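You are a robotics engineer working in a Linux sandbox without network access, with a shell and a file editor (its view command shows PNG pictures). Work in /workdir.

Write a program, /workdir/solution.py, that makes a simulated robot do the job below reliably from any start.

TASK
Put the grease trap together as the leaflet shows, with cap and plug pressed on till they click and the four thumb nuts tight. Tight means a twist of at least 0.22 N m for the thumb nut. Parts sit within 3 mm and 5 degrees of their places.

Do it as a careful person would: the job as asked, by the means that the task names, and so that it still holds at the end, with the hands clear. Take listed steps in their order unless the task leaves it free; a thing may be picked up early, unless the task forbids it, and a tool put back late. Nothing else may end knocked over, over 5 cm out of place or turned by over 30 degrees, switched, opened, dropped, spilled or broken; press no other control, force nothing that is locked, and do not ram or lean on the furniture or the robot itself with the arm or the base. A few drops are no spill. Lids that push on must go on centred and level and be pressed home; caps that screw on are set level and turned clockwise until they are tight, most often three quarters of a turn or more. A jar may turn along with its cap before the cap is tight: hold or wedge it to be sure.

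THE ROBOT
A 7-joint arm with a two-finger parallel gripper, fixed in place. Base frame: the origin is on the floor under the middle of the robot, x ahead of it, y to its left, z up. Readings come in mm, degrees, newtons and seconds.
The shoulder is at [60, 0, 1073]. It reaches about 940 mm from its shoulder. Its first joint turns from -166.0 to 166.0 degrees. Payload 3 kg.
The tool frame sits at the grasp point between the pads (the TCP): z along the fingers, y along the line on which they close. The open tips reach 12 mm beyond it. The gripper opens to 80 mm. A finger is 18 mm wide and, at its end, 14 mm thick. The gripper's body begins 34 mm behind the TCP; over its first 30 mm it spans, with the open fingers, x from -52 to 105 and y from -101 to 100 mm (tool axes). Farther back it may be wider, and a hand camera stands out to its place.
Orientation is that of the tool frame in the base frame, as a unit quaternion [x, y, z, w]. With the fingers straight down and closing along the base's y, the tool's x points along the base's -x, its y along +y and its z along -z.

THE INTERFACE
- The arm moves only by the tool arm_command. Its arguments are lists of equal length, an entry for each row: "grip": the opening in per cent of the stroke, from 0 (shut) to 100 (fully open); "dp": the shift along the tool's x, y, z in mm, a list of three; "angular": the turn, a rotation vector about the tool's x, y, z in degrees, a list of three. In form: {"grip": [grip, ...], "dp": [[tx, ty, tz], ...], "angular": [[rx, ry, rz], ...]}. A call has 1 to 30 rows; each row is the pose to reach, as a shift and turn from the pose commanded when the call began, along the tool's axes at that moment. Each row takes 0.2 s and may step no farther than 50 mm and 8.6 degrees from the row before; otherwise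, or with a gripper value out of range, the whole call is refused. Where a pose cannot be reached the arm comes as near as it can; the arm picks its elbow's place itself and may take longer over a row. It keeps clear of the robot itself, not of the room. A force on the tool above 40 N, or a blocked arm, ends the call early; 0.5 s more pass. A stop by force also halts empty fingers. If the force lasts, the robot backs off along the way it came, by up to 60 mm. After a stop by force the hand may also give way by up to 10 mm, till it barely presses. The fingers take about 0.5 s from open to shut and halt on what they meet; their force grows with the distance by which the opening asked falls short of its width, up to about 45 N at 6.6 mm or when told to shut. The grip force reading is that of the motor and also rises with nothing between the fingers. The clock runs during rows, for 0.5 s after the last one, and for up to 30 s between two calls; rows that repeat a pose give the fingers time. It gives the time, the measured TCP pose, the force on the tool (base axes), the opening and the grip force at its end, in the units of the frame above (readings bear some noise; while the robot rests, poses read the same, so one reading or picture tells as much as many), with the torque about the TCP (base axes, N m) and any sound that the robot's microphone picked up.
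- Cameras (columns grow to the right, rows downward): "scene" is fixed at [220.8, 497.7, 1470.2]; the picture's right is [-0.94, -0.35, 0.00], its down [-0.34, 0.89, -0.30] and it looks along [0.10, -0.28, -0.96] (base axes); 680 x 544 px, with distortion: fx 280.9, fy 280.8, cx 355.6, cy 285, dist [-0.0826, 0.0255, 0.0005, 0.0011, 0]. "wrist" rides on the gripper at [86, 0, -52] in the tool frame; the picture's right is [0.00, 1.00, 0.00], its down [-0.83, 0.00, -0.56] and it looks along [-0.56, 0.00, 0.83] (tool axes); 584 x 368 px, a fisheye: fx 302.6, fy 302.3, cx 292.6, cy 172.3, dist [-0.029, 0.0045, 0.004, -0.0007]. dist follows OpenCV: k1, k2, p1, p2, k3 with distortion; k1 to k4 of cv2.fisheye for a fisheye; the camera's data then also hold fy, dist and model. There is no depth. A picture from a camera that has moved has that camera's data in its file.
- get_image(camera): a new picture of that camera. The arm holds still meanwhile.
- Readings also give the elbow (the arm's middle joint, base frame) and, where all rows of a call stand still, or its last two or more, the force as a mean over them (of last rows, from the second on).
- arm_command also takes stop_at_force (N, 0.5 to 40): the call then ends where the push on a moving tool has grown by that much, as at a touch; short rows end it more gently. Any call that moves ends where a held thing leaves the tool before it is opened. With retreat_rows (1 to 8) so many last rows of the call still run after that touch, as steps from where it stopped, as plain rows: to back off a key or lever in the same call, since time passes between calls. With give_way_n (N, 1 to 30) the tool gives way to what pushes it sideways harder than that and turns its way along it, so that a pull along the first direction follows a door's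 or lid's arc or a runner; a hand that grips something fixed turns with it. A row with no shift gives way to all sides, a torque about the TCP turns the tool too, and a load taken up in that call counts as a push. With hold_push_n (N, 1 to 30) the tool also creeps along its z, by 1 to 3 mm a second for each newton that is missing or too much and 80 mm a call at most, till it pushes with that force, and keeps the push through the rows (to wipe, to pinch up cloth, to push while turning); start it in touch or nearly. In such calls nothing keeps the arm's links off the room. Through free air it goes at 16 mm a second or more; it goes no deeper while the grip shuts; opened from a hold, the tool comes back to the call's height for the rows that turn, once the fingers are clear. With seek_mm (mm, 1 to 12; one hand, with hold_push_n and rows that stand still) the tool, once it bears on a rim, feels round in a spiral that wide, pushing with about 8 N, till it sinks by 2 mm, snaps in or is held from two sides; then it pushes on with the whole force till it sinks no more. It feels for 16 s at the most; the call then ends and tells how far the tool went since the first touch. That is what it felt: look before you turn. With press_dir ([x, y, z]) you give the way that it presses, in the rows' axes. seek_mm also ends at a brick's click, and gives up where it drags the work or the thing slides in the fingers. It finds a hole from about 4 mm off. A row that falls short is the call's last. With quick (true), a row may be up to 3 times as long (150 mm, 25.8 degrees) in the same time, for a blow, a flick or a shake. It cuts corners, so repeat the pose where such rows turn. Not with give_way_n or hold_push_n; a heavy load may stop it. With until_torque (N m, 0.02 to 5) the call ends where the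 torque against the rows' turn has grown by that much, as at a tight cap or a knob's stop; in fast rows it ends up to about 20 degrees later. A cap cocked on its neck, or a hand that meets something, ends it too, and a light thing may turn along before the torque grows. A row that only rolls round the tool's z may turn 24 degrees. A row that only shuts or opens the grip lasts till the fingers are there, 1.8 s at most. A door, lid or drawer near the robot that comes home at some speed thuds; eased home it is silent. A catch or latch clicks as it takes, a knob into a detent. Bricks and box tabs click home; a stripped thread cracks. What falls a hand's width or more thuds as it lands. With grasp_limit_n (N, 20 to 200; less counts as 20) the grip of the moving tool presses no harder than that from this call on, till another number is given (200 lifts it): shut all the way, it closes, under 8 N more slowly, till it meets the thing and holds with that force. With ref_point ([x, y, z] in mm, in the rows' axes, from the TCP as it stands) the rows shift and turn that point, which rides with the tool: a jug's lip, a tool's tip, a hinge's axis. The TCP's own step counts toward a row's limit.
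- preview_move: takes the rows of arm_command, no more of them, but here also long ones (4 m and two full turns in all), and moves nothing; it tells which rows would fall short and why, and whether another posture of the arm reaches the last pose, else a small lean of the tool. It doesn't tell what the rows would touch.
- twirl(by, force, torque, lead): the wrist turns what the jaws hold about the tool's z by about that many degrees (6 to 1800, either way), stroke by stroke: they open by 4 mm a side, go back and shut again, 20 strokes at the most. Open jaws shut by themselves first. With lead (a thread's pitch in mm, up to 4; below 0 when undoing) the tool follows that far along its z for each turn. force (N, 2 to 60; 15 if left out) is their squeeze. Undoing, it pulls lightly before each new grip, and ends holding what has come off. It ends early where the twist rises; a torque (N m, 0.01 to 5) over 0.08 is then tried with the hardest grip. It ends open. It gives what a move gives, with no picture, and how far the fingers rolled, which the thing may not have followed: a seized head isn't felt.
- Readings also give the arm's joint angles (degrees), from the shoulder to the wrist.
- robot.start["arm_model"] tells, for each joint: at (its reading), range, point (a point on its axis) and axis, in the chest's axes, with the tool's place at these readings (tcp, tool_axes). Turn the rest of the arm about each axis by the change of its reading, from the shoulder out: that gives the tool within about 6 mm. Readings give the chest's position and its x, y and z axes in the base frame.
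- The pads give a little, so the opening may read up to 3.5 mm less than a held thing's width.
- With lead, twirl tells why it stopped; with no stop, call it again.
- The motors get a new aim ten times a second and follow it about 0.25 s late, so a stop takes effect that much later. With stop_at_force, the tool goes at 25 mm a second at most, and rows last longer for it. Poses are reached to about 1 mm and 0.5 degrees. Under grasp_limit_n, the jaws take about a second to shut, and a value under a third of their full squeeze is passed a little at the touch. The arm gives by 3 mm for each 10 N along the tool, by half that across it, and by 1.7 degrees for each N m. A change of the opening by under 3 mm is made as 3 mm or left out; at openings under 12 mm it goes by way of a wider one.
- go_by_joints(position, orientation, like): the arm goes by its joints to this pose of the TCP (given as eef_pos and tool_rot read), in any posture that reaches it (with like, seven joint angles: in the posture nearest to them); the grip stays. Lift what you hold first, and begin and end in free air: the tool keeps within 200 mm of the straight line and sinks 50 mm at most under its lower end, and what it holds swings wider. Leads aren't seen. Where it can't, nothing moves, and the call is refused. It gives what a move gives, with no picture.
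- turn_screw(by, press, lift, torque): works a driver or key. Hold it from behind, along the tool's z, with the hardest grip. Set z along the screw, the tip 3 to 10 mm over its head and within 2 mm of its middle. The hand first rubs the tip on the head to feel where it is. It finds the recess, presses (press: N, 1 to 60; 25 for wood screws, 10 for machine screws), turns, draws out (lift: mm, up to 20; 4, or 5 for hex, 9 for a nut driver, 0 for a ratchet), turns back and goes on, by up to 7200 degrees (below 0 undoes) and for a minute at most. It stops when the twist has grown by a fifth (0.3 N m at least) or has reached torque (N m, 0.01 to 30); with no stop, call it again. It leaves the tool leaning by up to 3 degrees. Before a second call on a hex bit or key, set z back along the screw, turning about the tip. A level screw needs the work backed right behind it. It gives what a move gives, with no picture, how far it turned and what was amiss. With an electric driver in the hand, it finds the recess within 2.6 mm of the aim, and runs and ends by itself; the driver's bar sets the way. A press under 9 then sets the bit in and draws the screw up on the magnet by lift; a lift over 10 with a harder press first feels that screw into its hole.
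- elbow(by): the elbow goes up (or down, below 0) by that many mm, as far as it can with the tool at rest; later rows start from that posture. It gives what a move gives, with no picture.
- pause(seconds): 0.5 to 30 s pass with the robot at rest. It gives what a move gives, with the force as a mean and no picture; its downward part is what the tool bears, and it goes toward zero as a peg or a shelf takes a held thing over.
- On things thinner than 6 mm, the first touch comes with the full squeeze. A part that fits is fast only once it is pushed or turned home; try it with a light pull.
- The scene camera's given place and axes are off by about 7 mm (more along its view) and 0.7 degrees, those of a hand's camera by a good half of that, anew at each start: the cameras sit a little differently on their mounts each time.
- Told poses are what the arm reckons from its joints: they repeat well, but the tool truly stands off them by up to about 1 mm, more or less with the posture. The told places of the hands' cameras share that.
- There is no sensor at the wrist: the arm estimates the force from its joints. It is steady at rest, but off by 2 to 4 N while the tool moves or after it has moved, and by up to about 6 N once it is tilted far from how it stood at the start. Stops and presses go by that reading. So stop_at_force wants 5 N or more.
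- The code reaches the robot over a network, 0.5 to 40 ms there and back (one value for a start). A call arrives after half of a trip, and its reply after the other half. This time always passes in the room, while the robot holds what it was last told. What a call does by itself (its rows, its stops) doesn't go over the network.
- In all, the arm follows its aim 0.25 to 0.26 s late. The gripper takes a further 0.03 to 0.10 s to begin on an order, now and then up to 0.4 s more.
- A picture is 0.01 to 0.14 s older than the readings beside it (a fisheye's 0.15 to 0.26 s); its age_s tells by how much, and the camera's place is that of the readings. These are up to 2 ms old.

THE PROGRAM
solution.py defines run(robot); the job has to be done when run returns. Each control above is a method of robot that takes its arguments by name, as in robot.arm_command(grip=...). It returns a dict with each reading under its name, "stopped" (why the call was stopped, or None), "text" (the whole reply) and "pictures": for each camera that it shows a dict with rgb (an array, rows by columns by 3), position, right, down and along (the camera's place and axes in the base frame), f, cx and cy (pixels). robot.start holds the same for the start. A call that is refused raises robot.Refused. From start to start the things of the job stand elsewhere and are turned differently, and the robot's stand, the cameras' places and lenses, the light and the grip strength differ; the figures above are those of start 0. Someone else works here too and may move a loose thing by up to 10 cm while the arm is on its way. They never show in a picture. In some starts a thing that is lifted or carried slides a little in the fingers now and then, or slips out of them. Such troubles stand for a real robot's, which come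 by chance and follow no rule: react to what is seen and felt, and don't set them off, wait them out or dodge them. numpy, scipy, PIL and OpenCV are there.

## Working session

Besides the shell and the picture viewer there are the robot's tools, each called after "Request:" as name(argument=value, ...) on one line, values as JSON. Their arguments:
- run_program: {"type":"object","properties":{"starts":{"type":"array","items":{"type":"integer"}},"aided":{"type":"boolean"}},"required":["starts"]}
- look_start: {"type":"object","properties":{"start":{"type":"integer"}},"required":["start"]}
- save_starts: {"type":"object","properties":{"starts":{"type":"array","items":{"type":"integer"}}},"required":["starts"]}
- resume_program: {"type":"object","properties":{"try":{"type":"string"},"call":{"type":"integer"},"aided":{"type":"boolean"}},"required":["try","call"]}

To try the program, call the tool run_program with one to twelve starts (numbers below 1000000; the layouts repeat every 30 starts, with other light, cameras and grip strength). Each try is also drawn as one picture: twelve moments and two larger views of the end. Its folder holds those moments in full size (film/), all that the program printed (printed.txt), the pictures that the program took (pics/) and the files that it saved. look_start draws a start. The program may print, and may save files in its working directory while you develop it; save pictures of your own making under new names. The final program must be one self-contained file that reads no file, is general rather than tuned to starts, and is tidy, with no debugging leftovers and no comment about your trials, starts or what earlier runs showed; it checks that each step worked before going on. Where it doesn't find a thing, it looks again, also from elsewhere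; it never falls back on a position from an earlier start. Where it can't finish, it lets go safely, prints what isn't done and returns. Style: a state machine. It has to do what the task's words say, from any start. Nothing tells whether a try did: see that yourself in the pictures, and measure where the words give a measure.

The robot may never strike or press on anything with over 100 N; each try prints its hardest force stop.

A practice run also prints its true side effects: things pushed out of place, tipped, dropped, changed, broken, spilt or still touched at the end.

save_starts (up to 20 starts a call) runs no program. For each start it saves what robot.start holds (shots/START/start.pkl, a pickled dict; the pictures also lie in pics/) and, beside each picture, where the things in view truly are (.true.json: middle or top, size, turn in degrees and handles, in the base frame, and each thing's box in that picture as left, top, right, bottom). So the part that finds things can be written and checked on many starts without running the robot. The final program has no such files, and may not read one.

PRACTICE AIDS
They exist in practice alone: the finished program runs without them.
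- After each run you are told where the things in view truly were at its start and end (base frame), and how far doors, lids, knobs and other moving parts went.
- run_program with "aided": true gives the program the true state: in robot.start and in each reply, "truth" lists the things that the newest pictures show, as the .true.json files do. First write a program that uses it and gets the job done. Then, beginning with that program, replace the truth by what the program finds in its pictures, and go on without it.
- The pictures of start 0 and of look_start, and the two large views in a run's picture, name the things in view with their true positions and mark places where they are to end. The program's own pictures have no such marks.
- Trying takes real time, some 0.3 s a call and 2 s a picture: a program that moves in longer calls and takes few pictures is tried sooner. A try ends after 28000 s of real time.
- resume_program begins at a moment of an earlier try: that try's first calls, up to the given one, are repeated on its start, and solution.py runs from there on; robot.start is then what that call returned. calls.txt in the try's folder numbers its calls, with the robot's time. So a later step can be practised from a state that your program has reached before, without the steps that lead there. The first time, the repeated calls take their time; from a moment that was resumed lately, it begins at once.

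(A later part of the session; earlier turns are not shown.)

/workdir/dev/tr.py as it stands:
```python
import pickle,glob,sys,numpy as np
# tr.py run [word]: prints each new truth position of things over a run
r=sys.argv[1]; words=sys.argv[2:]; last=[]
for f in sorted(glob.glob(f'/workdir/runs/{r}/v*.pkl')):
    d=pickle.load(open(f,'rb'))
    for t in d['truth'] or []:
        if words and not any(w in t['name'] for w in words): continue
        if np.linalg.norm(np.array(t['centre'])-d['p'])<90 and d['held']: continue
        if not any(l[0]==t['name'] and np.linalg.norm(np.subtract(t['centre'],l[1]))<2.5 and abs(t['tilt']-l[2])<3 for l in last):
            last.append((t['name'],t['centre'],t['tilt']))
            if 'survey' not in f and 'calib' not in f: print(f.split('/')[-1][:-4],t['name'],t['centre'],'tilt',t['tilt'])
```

Request:
run_program(starts=[121,142,146,132,138,143,139,133,125,127,128,129], aided=true)

```text
start 121: the program ran to its end; ended at 1521 s after 665 calls; force stops 0; side effects: none; picture: runs/023_start121/film.png
truly, at the start (base frame, mm): grease trap middle [354.0, 636.0, 828.0], turned -45.0 degrees; screen plate middle [718.0, 501.0, 817.0], turned -73.0 degrees; weir plate middle [645.0, 479.0, 817.0], turned -73.0 degrees; scum plate middle [681.0, 490.0, 817.0], turned -73.0 degrees; strainer basket middle [501.0, 409.0, 779.0], turned 32.0 degrees; dip pipe middle [566.0, 279.0, 799.0], turned 105.0 degrees; trap lid middle [80.0, 815.0, 756.0], turned -133.0 degrees; nylon washer middle [269.0, 430.0, 744.0], turned -48.0 degrees; nylon washer middle [260.0, 499.0, 744.0], turned 144.0 degrees; nylon washer middle [472.0, 195.0, 744.0], turned 153.0 degrees; pipe cap middle [422.0, 332.0, 753.0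], turned 152.0 degrees; sampling plug middle [331.0, 340.0, 752.0], turned 136.0 degrees; thumb nut middle [91.0, 597.0, 753.0], turned -105.0 degrees; thumb nut middle [194.0, 575.0, 753.0], turned 105.0 degrees; thumb nut middle [157.0, 522.0, 753.0], turned 157.0 degrees; thumb nut middle [320.0, 456.0, 753.0], turned -140.0 degrees
truly, at the end (base frame, mm): grease trap middle [354.0, 636.0, 828.0], turned -45.0 degrees; trap lid middle [353.0, 636.0, 908.0], turned -45.0 degrees; nylon washer middle [342.0, 510.0, 901.0], turned -49.0 degrees; nylon washer middle [366.0, 761.0, 901.0], turned 154.0 degrees; nylon washer middle [228.0, 623.0, 901.0], turned -60.0 degrees; nylon washer middle [479.0, 649.0, 901.0], turned -106.0 degrees; sampling plug middle [291.0, 698.0, 903.0], turned 156.0 degrees; thumb nut middle [366.0, 761.0, 919.0], turned -91.0 degrees; thumb nut middle [480.0, 649.0, 919.0], turned -160.0 degrees; thumb nut middle [342.0, 510.0, 919.0], turned -65.0 degrees; thumb nut middle [228.0, 622.0, 919.0], turned 41.0 degrees
SUMMARY 2627 r 1521.2 s tow:dip tow:dip lost:washer left 0

start 142: the program ran to its end; ended at 1431 s after 613 calls; force stops 0; side effects: none; picture: runs/023_start142/film.png
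truly, at the start (base frame, mm): grease trap middle [410.0, 581.0, 828.0], turned -45.0 degrees; screen plate middle [673.0, 410.0, 817.0], turned -45.0 degrees; weir plate middle [620.0, 356.0, 817.0], turned -45.0 degrees; scum plate middle [647.0, 383.0, 817.0], turned -45.0 degrees; strainer basket middle [569.0, 295.0, 779.0], turned 45.0 degrees; dip pipe middle [560.0, 99.0, 799.0], turned 133.0 degrees; trap lid middle [111.0, 770.0, 756.0], turned -139.0 degrees; nylon washer middle [363.0, 408.0, 744.0], turned -57.0 degrees; nylon washer middle [348.0, 313.0, 744.0], turned 119.0 degrees; nylon washer middle [668.0, 198.0, 744.0], turned -79.0 degrees; nylon washer middle [670.0, 588.0, 744.0], turned 76.0 degrees; pipe cap middle [476.0, 243.0, 753.0], turned 126.0 degrees; sampling plug middle [393.0, 356.0, 752.0], turned -4.0 degrees; thumb nut middle [170.0, 494.0, 753.0], turned -35.0 degrees; thumb nut middle [240.0, 520.0, 753.0], turned 13.0 degrees; thumb nut middle [297.0, 431.0, 753.0], turned -101.0 degrees
truly, at the end (base frame, mm): grease trap middle [410.0, 583.0, 828.0], turned -44.0 degrees; trap lid middle [410.0, 583.0, 908.0], turned -44.0 degrees; nylon washer middle [535.0, 598.0, 902.0], turned -43.0 degrees; nylon washer middle [401.0, 457.0, 901.0], turned 128.0 degrees; nylon washer middle [419.0, 709.0, 901.0], turned -33.0 degrees; nylon washer middle [285.0, 568.0, 901.0], turned 43.0 degrees; sampling plug middle [346.0, 644.0, 903.0], turned 21.0 degrees; thumb nut middle [420.0, 709.0, 919.0], turned 103.0 degrees; thumb nut middle [284.0, 567.0, 919.0], turned -176.0 degrees; thumb nut middle [400.0, 457.0, 919.0], turned 55.0 degrees; thumb nut middle [112.0, 771.0, 753.0], turned 51.0 degrees
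SUMMARY 2340 r 1430.5 s tow:dip back_off:cap draw_out:washer set_down:washer STUCK:Refused('row 1 steps farther than a row can; nothing moved') left 0

start 146: the program ran to its end; ended at 1403 s after 616 calls; force stops 0; side effects: none; picture: runs/023_start146/film.png
truly, at the start (base frame, mm): grease trap middle [372.0, 541.0, 828.0], turned -47.0 degrees; screen plate middle [631.0, 403.0, 817.0], turned -35.0 degrees; weir plate middle [587.0, 341.0, 817.0], turned -35.0 degrees; scum plate middle [609.0, 372.0, 817.0], turned -35.0 degrees; strainer basket middle [516.0, 265.0, 779.0], turned 44.0 degrees; dip pipe middle [549.0, 116.0, 799.0], turned -99.0 degrees; trap lid middle [60.0, 689.0, 756.0], turned 47.0 degrees; nylon washer middle [683.0, 194.0, 744.0], turned -150.0 degrees; nylon washer middle [317.0, 382.0, 744.0], turned 173.0 degrees; nylon washer middle [171.0, 404.0, 744.0], turned 28.0 degrees; nylon washer middle [635.0, 593.0, 744.0], turned -107.0 degrees; pipe cap middle [476.0, 153.0, 753.0], turned -117.0 degrees; sampling plug middle [411.0, 230.0, 752.0], turned 142.0 degrees; thumb nut middle [108.0, 484.0, 753.0], turned -7.0 degrees; thumb nut middle [232.0, 423.0, 753.0], turned 109.0 degrees; thumb nut middle [195.0, 503.0, 753.0], turned -53.0 degrees
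truly, at the end (base frame, mm): grease trap middle [372.0, 540.0, 828.0], turned -47.0 degrees; trap lid middle [372.0, 540.0, 908.0], turned -46.0 degrees; nylon washer middle [356.0, 415.0, 901.0], turned -113.0 degrees; nylon washer middle [499.0, 550.0, 901.0], turned -172.0 degrees; nylon washer middle [388.0, 665.0, 901.0], turned 35.0 degrees; nylon washer middle [246.0, 531.0, 901.0], turned -146.0 degrees; sampling plug middle [311.0, 604.0, 903.0], turned -174.0 degrees; thumb nut middle [356.0, 415.0, 919.0], turned 123.0 degrees; thumb nut middle [388.0, 666.0, 919.0], turned -83.0 degrees; thumb nut middle [246.0, 531.0, 919.0], turned 129.0 degrees; thumb nut middle [498.0, 549.0, 919.0], turned 52.0 degrees
SUMMARY 2501 r 1402.9 s tow:dip left 0

start 132: the program ran to its end; ended at 1658 s after 758 calls; force stops 0; side effects: none; picture: runs/023_start132/film.png
truly, at the start (base frame, mm): grease trap middle [517.0, 453.0, 828.0], turned -50.0 degrees; screen plate middle [874.0, 334.0, 817.0], turned -40.0 degrees; weir plate middle [825.0, 276.0, 817.0], turned -40.0 degrees; scum plate middle [849.0, 305.0, 817.0], turned -40.0 degrees; strainer basket middle [754.0, 221.0, 779.0], turned 39.0 degrees; dip pipe middle [682.0, 41.0, 799.0], turned -114.0 degrees; trap lid middle [257.0, 669.0, 756.0], turned -138.0 degrees; nylon washer middle [367.0, 285.0, 744.0], turned 173.0 degrees; nylon washer middle [590.0, 170.0, 744.0], turned 123.0 degrees; nylon washer middle [458.0, 234.0, 744.0], turned 42.0 degrees; nylon washer middle [748.0, 97.0, 744.0], turned 5.0 degrees; pipe cap middle [603.0, 72.0, 753.0], turned -59.0 degrees; sampling plug middle [652.0, 145.0, 752.0], turned 167.0 degrees; thumb nut middle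 [253.0, 443.0, 753.0], turned 148.0 degrees; thumb nut middle [303.0, 402.0, 753.0], turned 131.0 degrees; thumb nut middle [343.0, 353.0, 753.0], turned 128.0 degrees
truly, at the end (base frame, mm): grease trap middle [517.0, 453.0, 828.0], turned -50.0 degrees; trap lid middle [517.0, 452.0, 908.0], turned -50.0 degrees; nylon washer middle [541.0, 578.0, 901.0], turned 180.0 degrees; nylon washer middle [493.0, 328.0, 901.0], turned 142.0 degrees; nylon washer middle [391.0, 451.0, 901.0], turned 65.0 degrees; nylon washer middle [724.0, 432.0, 752.0], turned 126.0 degrees; sampling plug middle [460.0, 520.0, 903.0], turned -140.0 degrees; thumb nut middle [541.0, 578.0, 919.0], turned -18.0 degrees; thumb nut middle [493.0, 329.0, 919.0], turned -24.0 degrees; thumb nut middle [258.0, 670.0, 753.0], turned 151.0 degrees; thumb nut middle [421.0, 305.0, 753.0], turned 134.0 degrees; plate stand middle [849.0, 309.0, 758.0], turned -40.0 degrees
SUMMARY 2134 r 1658.4 s step_back:thumb search:washer search:washer search:washer STUCK:Stuck('18 attempts to follow a faint sighting have failed') step_back:thumb STUCK:Stuck('18 attempts to follow a faint sighting have failed') step_back:thumb STUCK:Stuck('18 attempts to follow a faint sighting have failed') left 3

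start 138: the program ran to its end; ended at 1748 s after 809 calls; force stops 0; side effects: trap washer on the floor; picture: runs/023_start138/film.png
truly, at the start (base frame, mm): grease trap middle [431.0, 572.0, 828.0], turned -46.0 degrees; screen plate middle [763.0, 496.0, 817.0], turned -34.0 degrees; weir plate middle [720.0, 433.0, 817.0], turned -34.0 degrees; scum plate middle [742.0, 464.0, 817.0], turned -34.0 degrees; strainer basket middle [547.0, 310.0, 779.0], turned 52.0 degrees; dip pipe middle [776.0, 278.0, 799.0], turned 172.0 degrees; trap lid middle [126.0, 787.0, 756.0], turned -73.0 degrees; nylon washer middle [613.0, 449.0, 744.0], turned -65.0 degrees; nylon washer middle [405.0, 251.0, 744.0], turned -83.0 degrees; nylon washer middle [210.0, 476.0, 744.0], turned -56.0 degrees; nylon washer middle [422.0, 372.0, 744.0], turned -59.0 degrees; pipe cap middle [715.0, 220.0, 753.0], turned -142.0 degrees; sampling plug middle [505.0, 214.0, 752.0], turned 101.0 degrees; thumb nut middle [287.0, 493.0, 753.0], turned 112.0 degrees; thumb nut middle [219.0, 571.0, 753.0], turned 30.0 degrees; thumb nut middle [246.0, 431.0, 753.0], turned -114.0 degrees
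truly, at the end (base frame, mm): grease trap middle [431.0, 572.0, 828.0], turned -45.0 degrees; trap lid middle [432.0, 572.0, 908.0], turned -45.0 degrees; nylon washer middle [420.0, 446.0, 901.0], turned -151.0 degrees; nylon washer middle [444.0, 699.0, 901.0], turned -57.0 degrees; nylon washer middle [812.0, -174.0, 12.0], turned -22.0 degrees; nylon washer middle [557.0, 586.0, 901.0], turned -45.0 degrees; sampling plug middle [369.0, 634.0, 903.0], turned 146.0 degrees; thumb nut middle [557.0, 585.0, 919.0], turned -107.0 degrees; thumb nut middle [547.0, 310.0, 753.0], turned 19.0 degrees; thumb nut middle [444.0, 698.0, 919.0], turned 35.0 degrees; thumb nut middle [419.0, 446.0, 919.0], turned -128.0 degrees
SUMMARY 2375 r 1748.5 s back_off:screen lost:washer search:washer search:washer search:washer STUCK:Stuck('18 attempts to follow a faint sighting have failed') step_back:thumb STUCK:Stuck('18 attempts to follow a faint sighting have failed') step_back:thumb STUCK:Stuck('18 attempts to follow a faint sighting have failed') left 2

start 143: the program ran to its end; ended at 2321 s after 993 calls; force stops 1, the hardest at 40 N; side effects: none; picture: runs/023_start143/film.png
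truly, at the start (base frame, mm): grease trap middle [484.0, 289.0, 828.0], turned -46.0 degrees; screen plate middle [807.0, 143.0, 817.0], turned -35.0 degrees; weir plate middle [763.0, 81.0, 817.0], turned -35.0 degrees; scum plate middle [785.0, 112.0, 817.0], turned -35.0 degrees; strainer basket middle [620.0, -1.0, 779.0], turned 41.0 degrees; dip pipe middle [503.0, 55.0, 799.0], turned -53.0 degrees; trap lid middle [193.0, 521.0, 756.0], turned -16.0 degrees; nylon washer middle [643.0, 159.0, 744.0], turned -70.0 degrees; nylon washer middle [409.0, 57.0, 744.0], turned -147.0 degrees; nylon washer middle [727.0, 254.0, 744.0], turned -155.0 degrees; nylon washer middle [546.0, -52.0, 744.0], turned -57.0 degrees; pipe cap middle [622.0, -131.0, 753.0], turned -101.0 degrees; sampling plug middle [366.0, 187.0, 752.0], turned 145.0 degrees; thumb nut middle [261.0, 201.0, 753.0], turned 156.0 degrees; thumb nut middle [294.0, 262.0, 753.0], turned -156.0 degrees; thumb nut middle [400.0, 134.0, 753.0], turned 41.0 degrees
truly, at the end (base frame, mm): grease trap middle [406.0, 266.0, 828.0], turned -72.0 degrees; trap lid middle [406.0, 266.0, 908.0], turned -72.0 degrees; nylon washer middle [473.0, 373.0, 901.0], turned 152.0 degrees; nylon washer middle [328.0, 163.0, 902.0], turned 50.0 degrees; nylon washer middle [524.0, 221.0, 901.0], turned -28.0 degrees; nylon washer middle [287.0, 311.0, 901.0], turned -38.0 degrees; sampling plug middle [379.0, 350.0, 903.0], turned 167.0 degrees; thumb nut middle [524.0, 221.0, 919.0], turned -86.0 degrees; thumb nut middle [287.0, 311.0, 919.0], turned -10.0 degrees; thumb nut middle [473.0, 373.0, 919.0], turned -164.0 degrees; thumb nut middle [192.0, 523.0, 753.0], turned 33.0 degrees
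SUMMARY 3164 r 2320.6 s lost:washer back_off:washer back_off:washer back_off:washer back_off:washer back_off:washer back_off:washer back_off:washer step_back:thumb back_off:washer back_off:washer step_back:thumb search:washer lost:washer retake:washer lost:washer retake:washer lost:washer retake:washer lost:washer retake:washer lost:washer retake:washer STUCK:Stuck('4 attempts to fit it have failed') step_back:thumb lost:washer STUCK:Stuck('5 attempts to keep hold of it have failed') step_back:thumb lost:washer STUCK:Stuck('5 attempts to keep hold of it have failed') left 2

start 139: the program ran to its end; ended at 1447 s after 638 calls; force stops 0; side effects: none; picture: runs/023_start139/film.png
truly, at the start (base frame, mm): grease trap middle [256.0, 646.0, 828.0], turned -45.0 degrees; screen plate middle [553.0, 457.0, 817.0], turned -48.0 degrees; weir plate middle [497.0, 406.0, 817.0], turned -48.0 degrees; scum plate middle [525.0, 431.0, 817.0], turned -48.0 degrees; strainer basket middle [415.0, 339.0, 779.0], turned 50.0 degrees; dip pipe middle [383.0, 246.0, 799.0], turned -168.0 degrees; trap lid middle [10.0, 836.0, 756.0], turned 50.0 degrees; nylon washer middle [286.0, 380.0, 744.0], turned 109.0 degrees; nylon washer middle [243.0, 443.0, 744.0], turned 91.0 degrees; nylon washer middle [168.0, 406.0, 744.0], turned 53.0 degrees; nylon washer middle [240.0, 333.0, 744.0], turned -34.0 degrees; pipe cap middle [617.0, 319.0, 753.0], turned -140.0 degrees; sampling plug middle [613.0, 661.0, 752.0], turned -58.0 degrees; thumb nut middle [62.0, 598.0, 753.0], turned -161.0 degrees; thumb nut middle [-6.0, 581.0, 753.0], turned 41.0 degrees; thumb nut middle [91.0, 520.0, 753.0], turned 13.0 degrees
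truly, at the end (base frame, mm): grease trap middle [257.0, 647.0, 828.0], turned -45.0 degrees; trap lid middle [257.0, 647.0, 908.0], turned -45.0 degrees; nylon washer middle [245.0, 521.0, 901.0], turned 117.0 degrees; nylon washer middle [132.0, 634.0, 901.0], turned 134.0 degrees; nylon washer middle [270.0, 773.0, 901.0], turned 47.0 degrees; nylon washer middle [383.0, 660.0, 901.0], turned -32.0 degrees; sampling plug middle [194.0, 709.0, 903.0], turned -49.0 degrees; thumb nut middle [270.0, 772.0, 919.0], turned -83.0 degrees; thumb nut middle [383.0, 659.0, 919.0], turned 161.0 degrees; thumb nut middle [244.0, 521.0, 919.0], turned 171.0 degrees; thumb nut middle [131.0, 634.0, 919.0], turned 104.0 degrees
SUMMARY 2621 r 1446.9 s search:lid set_down:plug left 0

start 133: the program ran to its end; ended at 1322 s after 606 calls; force stops 0; side effects: none; picture: runs/023_start133/film.png
truly, at the start (base frame, mm): grease trap middle [559.0, 326.0, 828.0], turned -89.0 degrees; screen plate middle [611.0, 17.0, 817.0], turned -88.0 degrees; weir plate middle [535.0, 15.0, 817.0], turned -88.0 degrees; scum plate middle [573.0, 16.0, 817.0], turned -88.0 degrees; strainer basket middle [442.0, 55.0, 779.0], turned -1.0 degrees; dip pipe middle [426.0, -92.0, 799.0], turned -94.0 degrees; trap lid middle [459.0, 713.0, 756.0], turned -13.0 degrees; nylon washer middle [345.0, 189.0, 744.0], turned 127.0 degrees; nylon washer middle [392.0, 273.0, 744.0], turned 71.0 degrees; nylon washer middle [329.0, 271.0, 744.0], turned 70.0 degrees; nylon washer middle [308.0, 441.0, 744.0], turned -15.0 degrees; pipe cap middle [358.0, -3.0, 753.0], turned 161.0 degrees; sampling plug middle [782.0, 114.0, 752.0], turned -132.0 degrees; thumb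 nut middle [357.0, 515.0, 753.0], turned 77.0 degrees; thumb nut middle [406.0, 342.0, 753.0], turned 100.0 degrees; thumb nut middle [368.0, 418.0, 753.0], turned 7.0 degrees
truly, at the end (base frame, mm): grease trap middle [560.0, 325.0, 828.0], turned -90.0 degrees; trap lid middle [560.0, 325.0, 908.0], turned -90.0 degrees; nylon washer middle [659.0, 246.0, 901.0], turned 116.0 degrees; nylon washer middle [463.0, 245.0, 901.0], turned 103.0 degrees; nylon washer middle [658.0, 406.0, 901.0], turned 59.0 degrees; nylon washer middle [462.0, 404.0, 901.0], turned -59.0 degrees; sampling plug middle [560.0, 413.0, 903.0], turned -101.0 degrees; thumb nut middle [658.0, 246.0, 919.0], turned 172.0 degrees; thumb nut middle [461.0, 405.0, 919.0], turned -65.0 degrees; thumb nut middle [657.0, 406.0, 919.0], turned -176.0 degrees; thumb nut middle [462.0, 245.0, 919.0], turned 128.0 degrees
SUMMARY 2212 r 1321.8 s search:lid left 0

start 125: the program ran to its end; ended at 1344 s after 582 calls; force stops 0; side effects: none; picture: runs/023_start125/film.png
truly, at the start (base frame, mm): grease trap middle [504.0, 494.0, 828.0], turned -46.0 degrees; screen plate middle [827.0, 379.0, 817.0], turned -27.0 degrees; weir plate middle [793.0, 311.0, 817.0], turned -27.0 degrees; scum plate middle [810.0, 345.0, 817.0], turned -27.0 degrees; strainer basket middle [672.0, 220.0, 779.0], turned 97.0 degrees; dip pipe middle [589.0, 123.0, 799.0], turned -57.0 degrees; trap lid middle [182.0, 725.0, 756.0], turned -172.0 degrees; nylon washer middle [311.0, 381.0, 744.0], turned -46.0 degrees; nylon washer middle [402.0, 248.0, 744.0], turned -99.0 degrees; nylon washer middle [517.0, 154.0, 744.0], turned 47.0 degrees; nylon washer middle [254.0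, 391.0, 744.0], turned -145.0 degrees; pipe cap middle [724.0, 98.0, 753.0], turned -54.0 degrees; sampling plug middle [494.0, 231.0, 752.0], turned 90.0 degrees; thumb nut middle [274.0, 496.0, 753.0], turned 95.0 degrees; thumb nut middle [291.0, 430.0, 753.0], turned 135.0 degrees; thumb nut middle [362.0, 404.0, 753.0], turned -155.0 degrees
truly, at the end (base frame, mm): grease trap middle [504.0, 493.0, 828.0], turned -46.0 degrees; trap lid middle [503.0, 493.0, 908.0], turned -46.0 degrees; nylon washer middle [377.0, 483.0, 901.0], turned -44.0 degrees; nylon washer middle [488.0, 368.0, 901.0], turned -94.0 degrees; nylon washer middle [519.0, 619.0, 901.0], turned 82.0 degrees; nylon washer middle [629.0, 504.0, 901.0], turned -166.0 degrees; sampling plug middle [442.0, 557.0, 903.0], turned 133.0 degrees; thumb nut middle [489.0, 367.0, 919.0], turned -108.0 degrees; thumb nut middle [519.0, 619.0, 919.0], turned -74.0 degrees; thumb nut middle [630.0, 503.0, 919.0], turned -164.0 degrees; thumb nut middle [378.0, 482.0, 919.0], turned -52.0 degrees
SUMMARY 2391 r 1343.9 s  left 0

start 127: the program ran to its end; ended at 1257 s after 536 calls; force stops 0; side effects: none; picture: runs/023_start127/film.png
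truly, at the start (base frame, mm): grease trap middle [371.0, 558.0, 828.0], turned -46.0 degrees; screen plate middle [721.0, 473.0, 817.0], turned -44.0 degrees; weir plate middle [669.0, 418.0, 817.0], turned -44.0 degrees; scum plate middle [695.0, 446.0, 817.0], turned -44.0 degrees; strainer basket middle [544.0, 347.0, 779.0], turned 25.0 degrees; dip pipe middle [453.0, 168.0, 799.0], turned -27.0 degrees; trap lid middle [104.0, 756.0, 756.0], turned -124.0 degrees; nylon washer middle [217.0, 503.0, 744.0], turned 34.0 degrees; nylon washer middle [562.0, 143.0, 744.0], turned -34.0 degrees; nylon washer middle [418.0, 312.0, 744.0], turned 86.0 degrees; nylon washer middle [182.0, 433.0, 744.0], turned 7.0 degrees; pipe cap middle [676.0, 257.0, 753.0], turned 119.0 degrees; sampling plug middle [282.0, 432.0, 752.0], turned -41.0 degrees; thumb nut middle [323.0, 365.0, 753.0], turned 50.0 degrees; thumb nut middle [116.0, 521.0, 753.0], turned 160.0 degrees; thumb nut middle [462.0, 263.0, 753.0], turned -98.0 degrees
truly, at the end (base frame, mm): grease trap middle [374.0, 564.0, 828.0], turned -44.0 degrees; trap lid middle [372.0, 564.0, 908.0], turned -44.0 degrees; nylon washer middle [248.0, 550.0, 901.0], turned 72.0 degrees; nylon washer middle [363.0, 438.0, 901.0], turned 9.0 degrees; nylon washer middle [384.0, 690.0, 901.0], turned 80.0 degrees; nylon washer middle [499.0, 578.0, 901.0], turned -10.0 degrees; sampling plug middle [309.0, 625.0, 903.0], turned 2.0 degrees; thumb nut middle [248.0, 549.0, 919.0], turned -132.0 degrees; thumb nut middle [385.0, 690.0, 919.0], turned -53.0 degrees; thumb nut middle [104.0, 755.0, 753.0], turned -38.0 degrees; thumb nut middle [363.0, 438.0, 919.0], turned 14.0 degrees
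SUMMARY 2192 r 1257.5 s STUCK:Refused('row 1 steps farther than a row can; nothing moved') left 0

start 128: the program ran to its end; ended at 1403 s after 626 calls; force stops 0; side effects: none; picture: runs/023_start128/film.png
truly, at the start (base frame, mm): grease trap middle [358.0, 563.0, 828.0], turned -46.0 degrees; screen plate middle [681.0, 439.0, 817.0], turned -18.0 degrees; weir plate middle [657.0, 366.0, 817.0], turned -18.0 degrees; scum plate middle [669.0, 403.0, 817.0], turned -18.0 degrees; strainer basket middle [513.0, 346.0, 779.0], turned 44.0 degrees; dip pipe middle [439.0, 161.0, 799.0], turned -25.0 degrees; trap lid middle [93.0, 768.0, 756.0], turned -124.0 degrees; nylon washer middle [176.0, 530.0, 744.0], turned -93.0 degrees; nylon washer middle [313.0, 297.0, 744.0], turned -159.0 degrees; nylon washer middle [502.0, 208.0, 744.0], turned 113.0 degrees; nylon washer middle [567.0, 236.0, 744.0], turned -74.0 degrees; pipe cap middle [546.0, 158.0, 753.0], turned -31.0 degrees; sampling plug middle [460.0, 290.0, 752.0], turned -142.0 degrees; thumb nut middle [108.0, 511.0, 753.0], turned -113.0 degrees; thumb nut middle [-20.0, 597.0, 753.0], turned -54.0 degrees; thumb nut middle [186.0, 444.0, 753.0], turned 151.0 degrees
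truly, at the end (base frame, mm): grease trap middle [357.0, 562.0, 828.0], turned -46.0 degrees; trap lid middle [357.0, 561.0, 908.0], turned -47.0 degrees; nylon washer middle [232.0, 552.0, 901.0], turned -67.0 degrees; nylon washer middle [483.0, 571.0, 901.0], turned -157.0 degrees; nylon washer middle [373.0, 687.0, 901.0], turned 153.0 degrees; nylon washer middle [342.0, 437.0, 901.0], turned -43.0 degrees; sampling plug middle [296.0, 625.0, 903.0], turned -109.0 degrees; thumb nut middle [341.0, 436.0, 919.0], turned 107.0 degrees; thumb nut middle [484.0, 571.0, 919.0], turned 37.0 degrees; thumb nut middle [373.0, 687.0, 919.0], turned -55.0 degrees; thumb nut middle [231.0, 552.0, 919.0], turned 50.0 degrees
SUMMARY 2607 r 1402.7 s  left 0

start 129: the program ran to its end; ended at 1378 s after 616 calls; force stops 0; side effects: none; picture: runs/023_start129/film.png
truly, at the start (base frame, mm): grease trap middle [462.0, 303.0, 828.0], turned -47.0 degrees; screen plate middle [837.0, 129.0, 817.0], turned -52.0 degrees; weir plate middle [777.0, 82.0, 817.0], turned -52.0 degrees; scum plate middle [807.0, 105.0, 817.0], turned -52.0 degrees; strainer basket middle [659.0, 36.0, 779.0], turned 69.0 degrees; dip pipe middle [484.0, 2.0, 799.0], turned 18.0 degrees; trap lid middle [175.0, 520.0, 756.0], turned 18.0 degrees; nylon washer middle [528.0, 77.0, 744.0], turned -59.0 degrees; nylon washer middle [402.0, 29.0, 744.0], turned 163.0 degrees; nylon washer middle [760.0, 320.0, 744.0], turned -89.0 degrees; nylon washer middle [554.0, -79.0, 744.0], turned 20.0 degrees; pipe cap middle [609.0, -113.0, 753.0], turned 102.0 degrees; sampling plug middle [708.0, -98.0, 752.0], turned 131.0 degrees; thumb nut middle [269.0, 260.0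, 753.0], turned -157.0 degrees; thumb nut middle [312.0, 209.0, 753.0], turned 147.0 degrees; thumb nut middle [394.0, 125.0, 753.0], turned 9.0 degrees
truly, at the end (base frame, mm): grease trap middle [461.0, 303.0, 828.0], turned -47.0 degrees; trap lid middle [461.0, 302.0, 908.0], turned -47.0 degrees; nylon washer middle [444.0, 178.0, 901.0], turned -144.0 degrees; nylon washer middle [479.0, 428.0, 901.0], turned -157.0 degrees; nylon washer middle [336.0, 294.0, 901.0], turned -68.0 degrees; nylon washer middle [588.0, 311.0, 901.0], turned 58.0 degrees; sampling plug middle [401.0, 367.0, 903.0], turned -151.0 degrees; thumb nut middle [478.0, 428.0, 919.0], turned 39.0 degrees; thumb nut middle [444.0, 177.0, 919.0], turned -66.0 degrees; thumb nut middle [588.0, 311.0, 919.0], turned 178.0 degrees; thumb nut middle [335.0, 294.0, 919.0], turned -127.0 degrees
SUMMARY 2430 r 1377.8 s  left 0
```

```bash
cd /workdir && for r in 142 127; do grep -B14 -A14 "Traceback" runs/023_start$r/log.txt | cut -c1-200 | head -34; done
```

```text
      fit_part confirm [170.9 591.7 740. ] tilt 0 [0.4 0.2 0.  0.  0.  1.1] sup 0.92 shown 1.00
[1193s c522 1816r] approach thumb nut at [170.9 591.7 740. ] tilt 0 pitch 0 roll 0 off 0 slant 0 swerve 0 aside False spin -60 room 10
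    look v104_approach [169.8 589.2 812.4] spin -59 err [-1.1 -2.5 -0.6] q3 -14.9
      fit_part approach [170.8 591.8 740. ] tilt 0 [-0.   0.2  0.   0.   0.  -1.1] sup 0.83 shown 1.00
      view sup 0.83
[1207s c525 1826r] take thumb nut 
[1218s c529 1837r] bring thumb nut held [-2.   0.  22.8] open 33.9 F [-0.7  1.9 -0.8]
    look v105_bring [535.9 597.  957.4] spin 185 err [-0.9  1.3 -0.4] q3 8.3
      fit measure_held [ 2.  -0.8  0.   0.   0.   0. ] sup 0.90 shown 1.00
      fit track_trap [ 0.  -1.2  0.   0.   0.  -0.1] sup 0.67 shown 0.51
      fit_part shows_seated [534.8 592.9 896.4] tilt 0 [-0.1 -0.  -0.6  0.   0.   0. ] sup 0.77 shown 0.67
[1228s c533 1851r] insert thumb nut 
      >> 1239.0 [536.1 595.7 937.6] [1.8 2.6 2.1] open 33.9 ['the tool went since the first touch: [0.0, 0.0, 0.0]', 'stopped in row 5: it sank and bears again, or is held from two sides; the commande
[1239s c536 1904r] screw thumb nut over 8.8 F [1.8 2.6 2.1] xy [-0.6  0.9]
Traceback (most recent call last):
  File "solution.py", line 1926, in _run
    state=self.advance(state)
  File "solution.py", line 1394, in advance
    return state()
  File "solution.py", line 1812, in screw
    felt = nut.stroke()
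  File "solution.py", line 1325, in stroke
    stopped = self.swing(max(self.angle + self.turned - FREE_RUN, self.last), 15.0 if self.turned else 8.0, until_torque=0.6)
  File "solution.py", line 1902, in _swing2
    r=_swing(self,angle,step,**o); a=self.arm
  File "solution.py", line 1305, in swing
    stopped = self.arm.send(poses, quick=step > 8, **options)
  File "solution.py", line 786, in send
    reply = self.read(self.robot.arm_command(
[1006s c442 1582r] take thumb nut 
[1016s c446 1591r] bring thumb nut held [ 0.2  0.  22.9] open 34.5 F [ 0.1 -0.2 -1.7]
    look v085_bring [495.6 570.1 958. ] spin 185 err [-0.   0.1  0.1] q3 31.9
      truth held [ 0.6 -0.5 12.9] 0 thumb nut
      fit measure_held [ 0.8 -0.3  0.   0.   0.   0. ] sup 0.70 shown 1.00
      fit track_trap [ 0.8 -1.3  0.   0.   0.  -0.2] sup 0.60 shown 0.46
    look v086_bring [ 335.3  498.  1059.9] spin 0 err [-0.5 -0.3 -0.1] q3 19.2
      truth held [ 0.1  0.3 13. ] 0 thumb nut
      fit track_trap [ 0. -0.  0.  0.  0. -0.] sup 0.96 shown 0.81
      fit_part shows_seated [496.2 569.2 896.6] tilt 0 [ 0.3 -0.2 -0.4  0.   0.   0. ] sup 0.83 shown 0.56
[1041s c455 1613r] insert thumb nut 
      >> 1061.8 [497.7 569.6 938. ] [-5.1 -7.9 10.3] open 34.1 ['the tool went since the first touch: [0.6, 0.0, 0.0]']
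[1063s c459 1719r] screw thumb nut over 9.1 F [-2.9 -4.7  1.1] xy [0.8 1.3]
Traceback (most recent call last):
  File "solution.py", line 1926, in _run
    state=self.advance(state)
  File "solution.py", line 1394, in advance
    return state()
  File "solution.py", line 1812, in screw
    felt = nut.stroke()
  File "solution.py", line 1325, in stroke
    stopped = self.swing(max(self.angle + self.turned - FREE_RUN, self.last), 15.0 if self.turned else 8.0, until_torque=0.6)
  File "solution.py", line 1902, in _swing2
    r=_swing(self,angle,step,**o); a=self.arm
  File "solution.py", line 1305, in swing
    stopped = self.arm.send(poses, quick=step > 8, **options)
  File "solution.py", line 786, in send
    reply = self.read(self.robot.arm_command(
```

```bash
cd /workdir && for r in 121 138 143; do echo == $r; grep -B12 -A8 -m1 "lost washer" runs/023_start$r/log.txt | cut -c1-220; done; python3 dev/tr.py 023_start132 washer; grep -E "^\[" runs/023_start132/log.txt | grep -E "thumb|washer" | head -60 | cut -c1-150
```

```text
== 121
    look v073_find [ 408.2  165.1 1040.3] spin 0 err [-0.1 -0.4  0.3] q3 0.8
    look v074_find [ 501.9  131.9 1040.2] spin 99 err [ 0.3 -0.4  0.2] q3 -16.7
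      noted wash(658,240)0.11 thum(590,197)0.40
      noted wash(709,609)0.65 wash(632,586)0.22 thum(590,197)0.15 wash(671,598)0.18
      fit_part confirm [471.6 194.1 740. ] tilt 0 [-0.5 -0.1  0.   0.   0.   0. ] sup 0.80 shown 1.00
[742s c312 893r] approach washer at [471.6 194.1 740. ] tilt 0 pitch 0 roll 0 off 0 slant 0 swerve 0 aside False spin 10 room 12
    look v075_approach [471.9 193.8 803.7] spin 10 err [ 0.3 -0.3  0. ] q3 -2.9
      fit_part approach [471.3 194.2 740. ] tilt 0 [-0.2  0.2  0.   0.   0.   0. ] sup 0.77 shown 1.00
      view sup 0.77
[754s c315 901r] take washer 
[764s c319 909r] bring washer held [ 0.1  0.  14. ] open 24.8 F [ 0.5  0.  -1.2]
      >> 766.7 [515.9 502.  960.2] [ 0.8 -0.9 -0.4] open 0.0 ['heard: thud', 'stopped in row 11: the held thing left the tool; the commanded pose is now the measured one']
[767s c320 912r] lost washer at [515.9 502.  960.2] local [210.5  20.4 220.2]
    look v076_lost [ 468.5  449.9 1040.3] spin 0 err [-0.3 -0.3  0.3] q3 3.6
      truth nylon washer [340.0, 511.0, 902.0] tilt 0 local [ 79.8 -97.6 162. ]
      truth nylon washer [366.0, 761.0, 902.0] tilt 0 local [-78.7  97.5 162. ]
      truth nylon washer [562.0, 465.0, 744.0] tilt 0 local [269.2  26.9   4. ]
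      truth nylon washer [573.0, 570.0, 744.0] tilt 0 local [202.7 108.9   4. ]
      noted wash(562,464)0.45
[770s c324 915r] find washer 
    look v077_find [ 526.5  516.7 1039.3] spin -0 err [-0.1 -0.4 -0.7] q3 3.9
== 138
[558s c243 623r] find washer 
    look v058_find [ 188.5  408.6 1039.4] spin 0 err [-0.4  0.2 -0.6] q3 0.7
    look v059_find [ 277.2  453.9 1039.9] spin 98 err [ 0.5 -0.2 -0.1] q3 -10.1
      noted wash(404,250)1.44
      noted wash(210,475)0.70
      fit_part confirm [210.  475.2 740. ] tilt 0 [0.3 0.4 0.  0.  0.  0. ] sup 0.74 shown 1.00
[565s c247 630r] approach washer at [210.  475.2 740. ] tilt 0 pitch 4 roll 0 off 0 slant 0 swerve 0 aside False spin 10 room 10
    look v060_approach [209.9 474.9 804. ] spin 10 err [-0.1 -0.3 -0.3] q3 -2.4
      fit_part approach [209.8 475.4 740. ] tilt 0 [-0.1  0.2  0.   0.   0.   0. ] sup 0.76 shown 1.00
      view sup 0.76
[577s c250 636r] take washer 
      >> 586.0 [209.6 475.3 888.4] [ 2.8 -0.7 -0.9] open 0.0 ['heard: thud', 'stopped in row 6: the held thing left the tool; the commanded pose is now the measured one']
[586s c254 643r] lost washer at [209.6 475.3 888.4] local [ -85.9 -226.8  148.4]
      >> 586.7 [209.7 475.1 888.2] [ 1.9 -1.2 -1. ] open 0.0 ['heard: thud, thud']
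    look v061_lost [ 188.9  408.6 1039.6] spin 0 err [ 0.3  0.1 -0.4] q3 -1.8
      truth nylon washer [613.0, 449.0, 744.0] tilt 0 local [215.1  43.1   4. ]
      truth nylon washer [405.0, 251.0, 744.0] tilt 0 local [ 211.1 -244.     4. ]
      truth nylon washer [812.0, -174.0, 12.0] tilt 90 local [ 799.5 -250.4 -728. ]
      truth nylon washer [422.0, 372.0, 744.0] tilt 0 local [ 136.5 -147.3    4. ]
      noted wash(405,250)1.50
[591s c259 648r] find washer 
== 143
    look v062_find [ 660.   229.9 1039.8] spin 0 err [-0.6 -0.3 -0.2] q3 -8.7
    look v063_find [ 751.   189.8 1039.7] spin 96 err [ 0.  -0.1 -0.3] q3 0.6
      noted wash(804,-109)0.15
      noted wash(731,305)0.08 wash(672,265)0.03
      fit_part confirm [727.1 254.4 740. ] tilt 0 [-0.4 -0.1  0.   0.   0.   0. ] sup 0.81 shown 1.00
[620s c282 673r] approach washer at [727.1 254.4 740. ] tilt 0 pitch -8 roll 0 off 0 slant 1 swerve 0 aside False spin -60 room 10
    look v064_approach [731.6 250.6 804.8] spin -60 err [ 0.1 -0.2 -0. ] q3 -16.4
      fit_part approach [726.7 254.2 740. ] tilt 0 [-0.4 -0.1  0.   0.   0.   0. ] sup 0.85 shown 1.00
      view sup 0.85
[635s c285 681r] take washer 
[645s c289 689r] bring washer held [-2.1  0.  14.7] open 24.6 F [ 0.1 -1.2 -0.1]
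      >> 647.4 [627.3 347.6 960.3] [-0.3  0.   0.4] open 0.0 ['heard: thud', 'stopped in row 9: the held thing left the tool; the commanded pose is now the measured one']
[647s c290 691r] lost washer at [627.3 347.6 960.3] local [ 58.1 143.2 220.3]
    look v065_lost [ 663.4  287.6 1040.1] spin 96 err [-0.5 -0.3  0.1] q3 3.8
      truth nylon washer [643.0, 159.0, 744.0] tilt 0 local [204.7  23.4   4. ]
      truth nylon washer [610.0, 301.0, 902.0] tilt 0 local [ 79.6  98.3 162. ]
      truth nylon washer [733.0, 205.0, 749.0] tilt 20 local [234.1 120.1   9. ]
      truth nylon washer [358.0, 278.0, 902.0] tilt 0 local [-78.9 -98.9 162. ]
      noted
[654s c294 695r] find washer 
    look v066_find [ 824.6  109.7 1039.9] spin -0 err [-0.2 -0.2 -0.1] q3 -15.8
v056_check nylon washer [541.0, 578.0, 902.0] tilt 0
v061_check nylon washer [493.0, 328.0, 902.0] tilt 0
v066_check nylon washer [644.0, 455.0, 902.0] tilt 0
v071_check nylon washer [391.0, 451.0, 902.0] tilt 0
v081_check nylon washer [724.0, 432.0, 752.0] tilt 90
[522s c230 599r] find washer 
[529s c234 605r] approach washer at [367.4 285.3 740. ] tilt 0 pitch 0 roll 0 off 0 slant 0 swerve 0 aside False spin 10 room 12
[541s c237 611r] take washer 
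[552s c241 618r] bring washer held [ 0.9  0.  12.9] open 24.8 F [ 0.  -1.7  0.9]
[556s c244 623r] insert washer 
[560s c245 627r] release washer over -0.2 F [ 0.7 -1.   5.2] xy [-0.   0.9]
[563s c248 629r] check washer sounds 
[564s c250 631r] find washer 
[572s c254 637r] approach washer at [589.9 169.9 740. ] tilt 0 pitch 0 roll 0 off 0 slant 0 swerve 0 aside False spin 10 room 12
[588s c260 646r] take washer 
[598s c264 653r] bring washer held [ 0.1  0.  13.7] open 25.1 F [ 0.8 -0.9  0. ]
[601s c267 656r] insert washer 
[606s c269 665r] release washer over -0.1 F [ 1.3 -1.5  0.8] xy [-0.6  0.3]
[609s c272 669r] check washer sounds 
[611s c274 670r] find washer 
[618s c278 677r] approach washer at [747.7  96.7 740. ] tilt 0 pitch 0 roll 0 off 0 slant 0 swerve 0 aside False spin 10 room 12
[630s c281 685r] take washer 
[640s c285 695r] bring washer held [ 1.3  0.  14.6] open 25.1 F [ 0.3 -2.3  0.2]
[645s c288 703r] insert washer 
[649s c289 713r] release washer over -0.0 F [-1.4  0.8  0.8] xy [-0.7  0.1]
[651s c292 718r] check washer sounds 
[653s c294 720r] find washer 
[660s c298 727r] approach washer at [458.  234.3 740. ] tilt 0 pitch 0 roll 0 off 0 slant 0 swerve 0 aside False spin 10 room 12
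[672s c301 735r] take washer 
[682s c305 747r] bring washer held [ 0.6  0.  13.5] open 24.1 F [ 1.1 -2.  -0.8]
[686s c308 754r] insert washer 
[690s c309 766r] release washer over -0.0 F [ 2.6 -1.9  0.3] xy [ 0. -0.]
[692s c312 772r] check washer sounds 
[694s c314 774r] find thumb nut 
[701s c318 782r] approach thumb nut at [253.1 443.7 740. ] tilt 0 pitch 0 roll 0 off 0 slant 0 swerve 0 aside False spin -50 room 10
[714s c321 792r] take thumb nut 
[725s c325 803r] bring thumb nut held [ 0.5  0.  22.9] open 34.3 F [ 0.8 -1.4 -1.7]
[735s c329 818r] insert thumb nut 
[738s c330 825r] screw thumb nut over 7.7 F [ 0.8 -0.7  1.4] xy [-0.4  0.4]
[835s c367 1141r] release thumb nut over -0.2 F [ 0.2 -2.1  0.3] xy [-0.9  0.6]
[838s c370 1146r] check thumb nut sounds 
[842s c372 1148r] find thumb nut 
[852s c379 1157r] approach thumb nut at [303.1 401.8 740. ] tilt 0 pitch 0 roll 0 off 0 slant 0 swerve 0 aside False spin -60 room 12
[867s c382 1164r] take thumb nut 
[877s c386 1171r] bring thumb nut held [-0.3  0.  22.8] open 34.3 F [ 1.2 -2.7  2. ]
[887s c390 1181r] insert thumb nut 
[890s c391 1189r] screw thumb nut over 7.6 F [ 1.  -0.7  0.5] xy [-0.8  0.5]
[991s c432 1545r] release thumb nut over -0.1 F [ 1.8 -0.6  1.5] xy [-0.7  0.8]
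[994s c435 1550r] check thumb nut sounds thud
[997s c437 1553r] find thumb nut 
[1004s c441 1559r] approach thumb nut at [343.8 353.3 740. ] tilt 0 pitch 0 roll 0 off 0 slant 0 swerve 0 aside False spin 10 room 12
[1016s c444 1567r] take thumb nut 
[1027s c448 1575r] bring thumb nut held [-0.9  0.  23.9] open 34.6 F [-0.7 -1.3  0.2]
[1052s c458 1601r] step_back thumb nut 
[1080s c469 1623r] find washer 
[1087s c473 1630r] find washer 
[1096s c477 1638r] find washer 
[1105s c481 1645r] find washer 
[1105s c481 1645r] search washer 
[1182s c531 1719r] find washer 
[1197s c539 1732r] find washer 
[1206s c543 1741r] find washer 
[1215s c547 1750r] find washer 
[1224s c551 1760r] find washer 
[1234s c555 1768r] find washer 
```

```bash
cd /workdir && awk '/^\[[0-9]+s c/{split($2,x,"c");c=x[2]+0} c>=386&&c<=435' runs/023_start132/log.txt | cut -c1-190 | head -50; awk '/^\[[0-9]+s c/{split($2,x,"c");c=x[2]+0} c>=390&&c<=470' runs/020_start90/printed.txt | grep -B16 -A3 "v068" | cut -c1-170
```

```text
[877s c386 1171r] bring thumb nut held [-0.3  0.  22.8] open 34.3 F [ 1.2 -2.7  2. ]
    look v080_bring [495.2 329.1 957.3] spin 185 err [-0.1  0.3 -0.5] q3 9.4
      truth held [-0.8  0.6 13.5] 0 thumb nut
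      fit measure_held [ 0.2 -0.6  0.   0.   0.   0. ] sup 0.90 shown 1.00
      fit track_trap [-1.2 -2.1  0.   0.   0.   0.1] sup 0.80 shown 0.37
      fit_part shows_seated [492.7 328.7 895.7] tilt 0 [-0.7  0.1 -1.3  0.   0.   0. ] sup 0.66 shown 0.52
[887s c390 1181r] insert thumb nut 
[890s c391 1189r] screw thumb nut over 7.6 F [ 1.  -0.7  0.5] xy [-0.8  0.5]
      load 0.07 turned 280 step 8 t 898.2 F [0.4 0.1 2.8] open 34.3 d [ 0.6 -0.4  0.8] da -0.0
      load -0.09 turned 280 step 22 t 902.6 F [2.6 0.1 0.6] open 48.2 d [ 0.4 -0.1 -0.6] da -0.1
      load -0.17 turned 560 step 15 t 908.5 F [ 0.5 -1.1  1.2] open 35.0 d [ 0.7  0.1 -0.4] da -0.0
      load -0.16 turned 560 step 22 t 912.8 F [ 1.2 -0.4 -0.4] open 47.9 d [-0.1  0.1 -0.4] da 0.2
      load -0.08 turned 840 step 15 t 918.2 F [ 0.9 -2.7  0.2] open 34.6 d [ 0.4 -0.2 -0.3] da 0.1
      load -0.19 turned 840 step 22 t 922.4 F [ 0.5 -2.   1.1] open 47.5 d [-0.   0.2 -0.2] da 0.2
      load -0.09 turned 1120 step 15 t 929.2 F [ 1.7 -1.8  0.3] open 34.0 d [ 0.3  0.3 -0.3] da 0.2
      load -0.05 turned 1120 step 22 t 933.4 F [ 1.3 -0.5  0.8] open 48.2 d [-0.2  0.  -0.4] da 0.0
      load -0.08 turned 1400 step 15 t 938.8 F [-0.1 -4.4  1.1] open 35.0 d [ 0.6 -0.3 -0.1] da -0.3
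      load -0.01 turned 1400 step 22 t 943.1 F [-1.6 -0.3  1. ] open 47.9 d [ 0.6  0.1 -0.4] da 0.0
      load -0.12 turned 1680 step 15 t 949.0 F [ 3.2 -0.7  1.2] open 34.6 d [ 0.4  0.6 -0.7] da 0.1
      load 0.05 turned 1680 step 22 t 953.2 F [ 0.9 -0.1  0.4] open 47.5 d [ 0.5  0.  -0.6] da 0.2
      load -0.05 turned 1750 step 15 t 955.9 F [1.  0.  0.4] open 34.3 d [ 0.4  0.1 -0.6] da 0.1
      load -0.02 turned 1890 step 5 t 962.2 F [ 1.1 -1.   1.3] open 34.3 d [ 0.2 -0.  -0.4] da -0.1
      load -0.02 turned 1960 step 5 t 965.7 F [ 0.4  0.1 -0.6] open 34.0 d [ 0.4  0.1 -0.5] da -0.0
      load -0.06 turned 1960 step 22 t 970.0 F [1.9 0.2 1.3] open 48.2 d [ 0.3  0.2 -0.2] da 0.2
      load -0.06 turned 2100 step 5 t 977.7 F [0.2 0.4 0.4] open 35.0 d [ 0.2 -0.2 -0.7] da 0.1
      >> 982.5 [492.6 329.  927.9] [-2.2 -1.6  1.5] open 34.6 ['stopped in row 15: the torque grew by the amount asked; the commanded pose is now the measured one']
      load -0.31 turned 2170 step 5 t 982.5 F [-2.2 -1.6  1.5] open 34.6 d [ 0.   0.  -0.9] da 0.0
      load 0.10 turned 2173 step 3 t 984.2 F [ 2.7 -1.6 -1.9] open 34.6 d [-0.   0.1 -0.8] da 0.8
      >> 985.1 [492.5 329.1 928.2] [ 0.3  1.  -3.2] open 34.6 ['heard: thud']
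      load 0.41 turned 2176 step 3 t 985.1 F [ 0.3  1.  -3.2] open 34.6 d [-0.2  0.1 -0.6] da 0.9
      load 0.31 turned 2179 step 3 t 986.1 F [ 1.9  0.  -2.1] open 34.3 d [-0.2  0.1 -0.4] da 0.8
      load 0.09 turned 2182 step 3 t 987.0 F [ 0.9  1.  -2.1] open 34.3 d [-0.1  0.1 -0.3] da 0.8
      load 0.26 turned 2185 step 3 t 987.9 F [ 0.3 -2.3  0.5] open 34.0 d [ 0.1  0.1 -0.2] da 1.2
      load 0.47 turned 2188 step 3 t 988.8 F [ 1.1 -0.3  0.4] open 34.0 d [ 0.3  0.1 -0.2] da 1.4
      load 0.48 turned 2191 step 3 t 989.7 F [ 1.5 -0.4 -0.6] open 34.3 d [ 0.3  0.1 -0.2] da 1.3
      load 0.52 turned 2194 step 3 t 990.6 F [ 1.8 -0.6  1.5] open 34.3 d [ 0.3  0.1 -0.1] da 1.5
[991s c432 1545r] release thumb nut over -0.1 F [ 1.8 -0.6  1.5] xy [-0.7  0.8]
[994s c435 1550r] check thumb nut sounds thud
    look v081_check [ 469.4  310.3 1009.9] spin 0 err [ 0.2  0.3 -0.1] q3 -4.9
      fit track_trap [ 0.9  0.9  0.   0.   0.  -0.2] sup 0.94 shown 0.86
      fit_part shows_seated [493.4 329.2 905.3] tilt 0 [-0.8  0.8 -0.7  0.   0.  -3.7] sup 0.84 shown 1.00
[990s c428 1752r] release thumb nut over -0.2 F [-1.3 -5.7  4.8] xy [0.5 3.3]
[993s c431 1760r] check thumb nut sounds ['snap']
    look v068_check [ 613.4  529.2 1009.7] spin 0 err [-0.2  0.3 -0.3] q3 5.5
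      fit track_trap [0.5 3.3 0.  0.  0.  0.5] sup 0.87 shown 0.56
      fit in_place [ 0.   0.9 -0.6  0.   0.  -2.7] sup 0.80 shown 1.00
[995s c433 1763r] find thumb nut 
```

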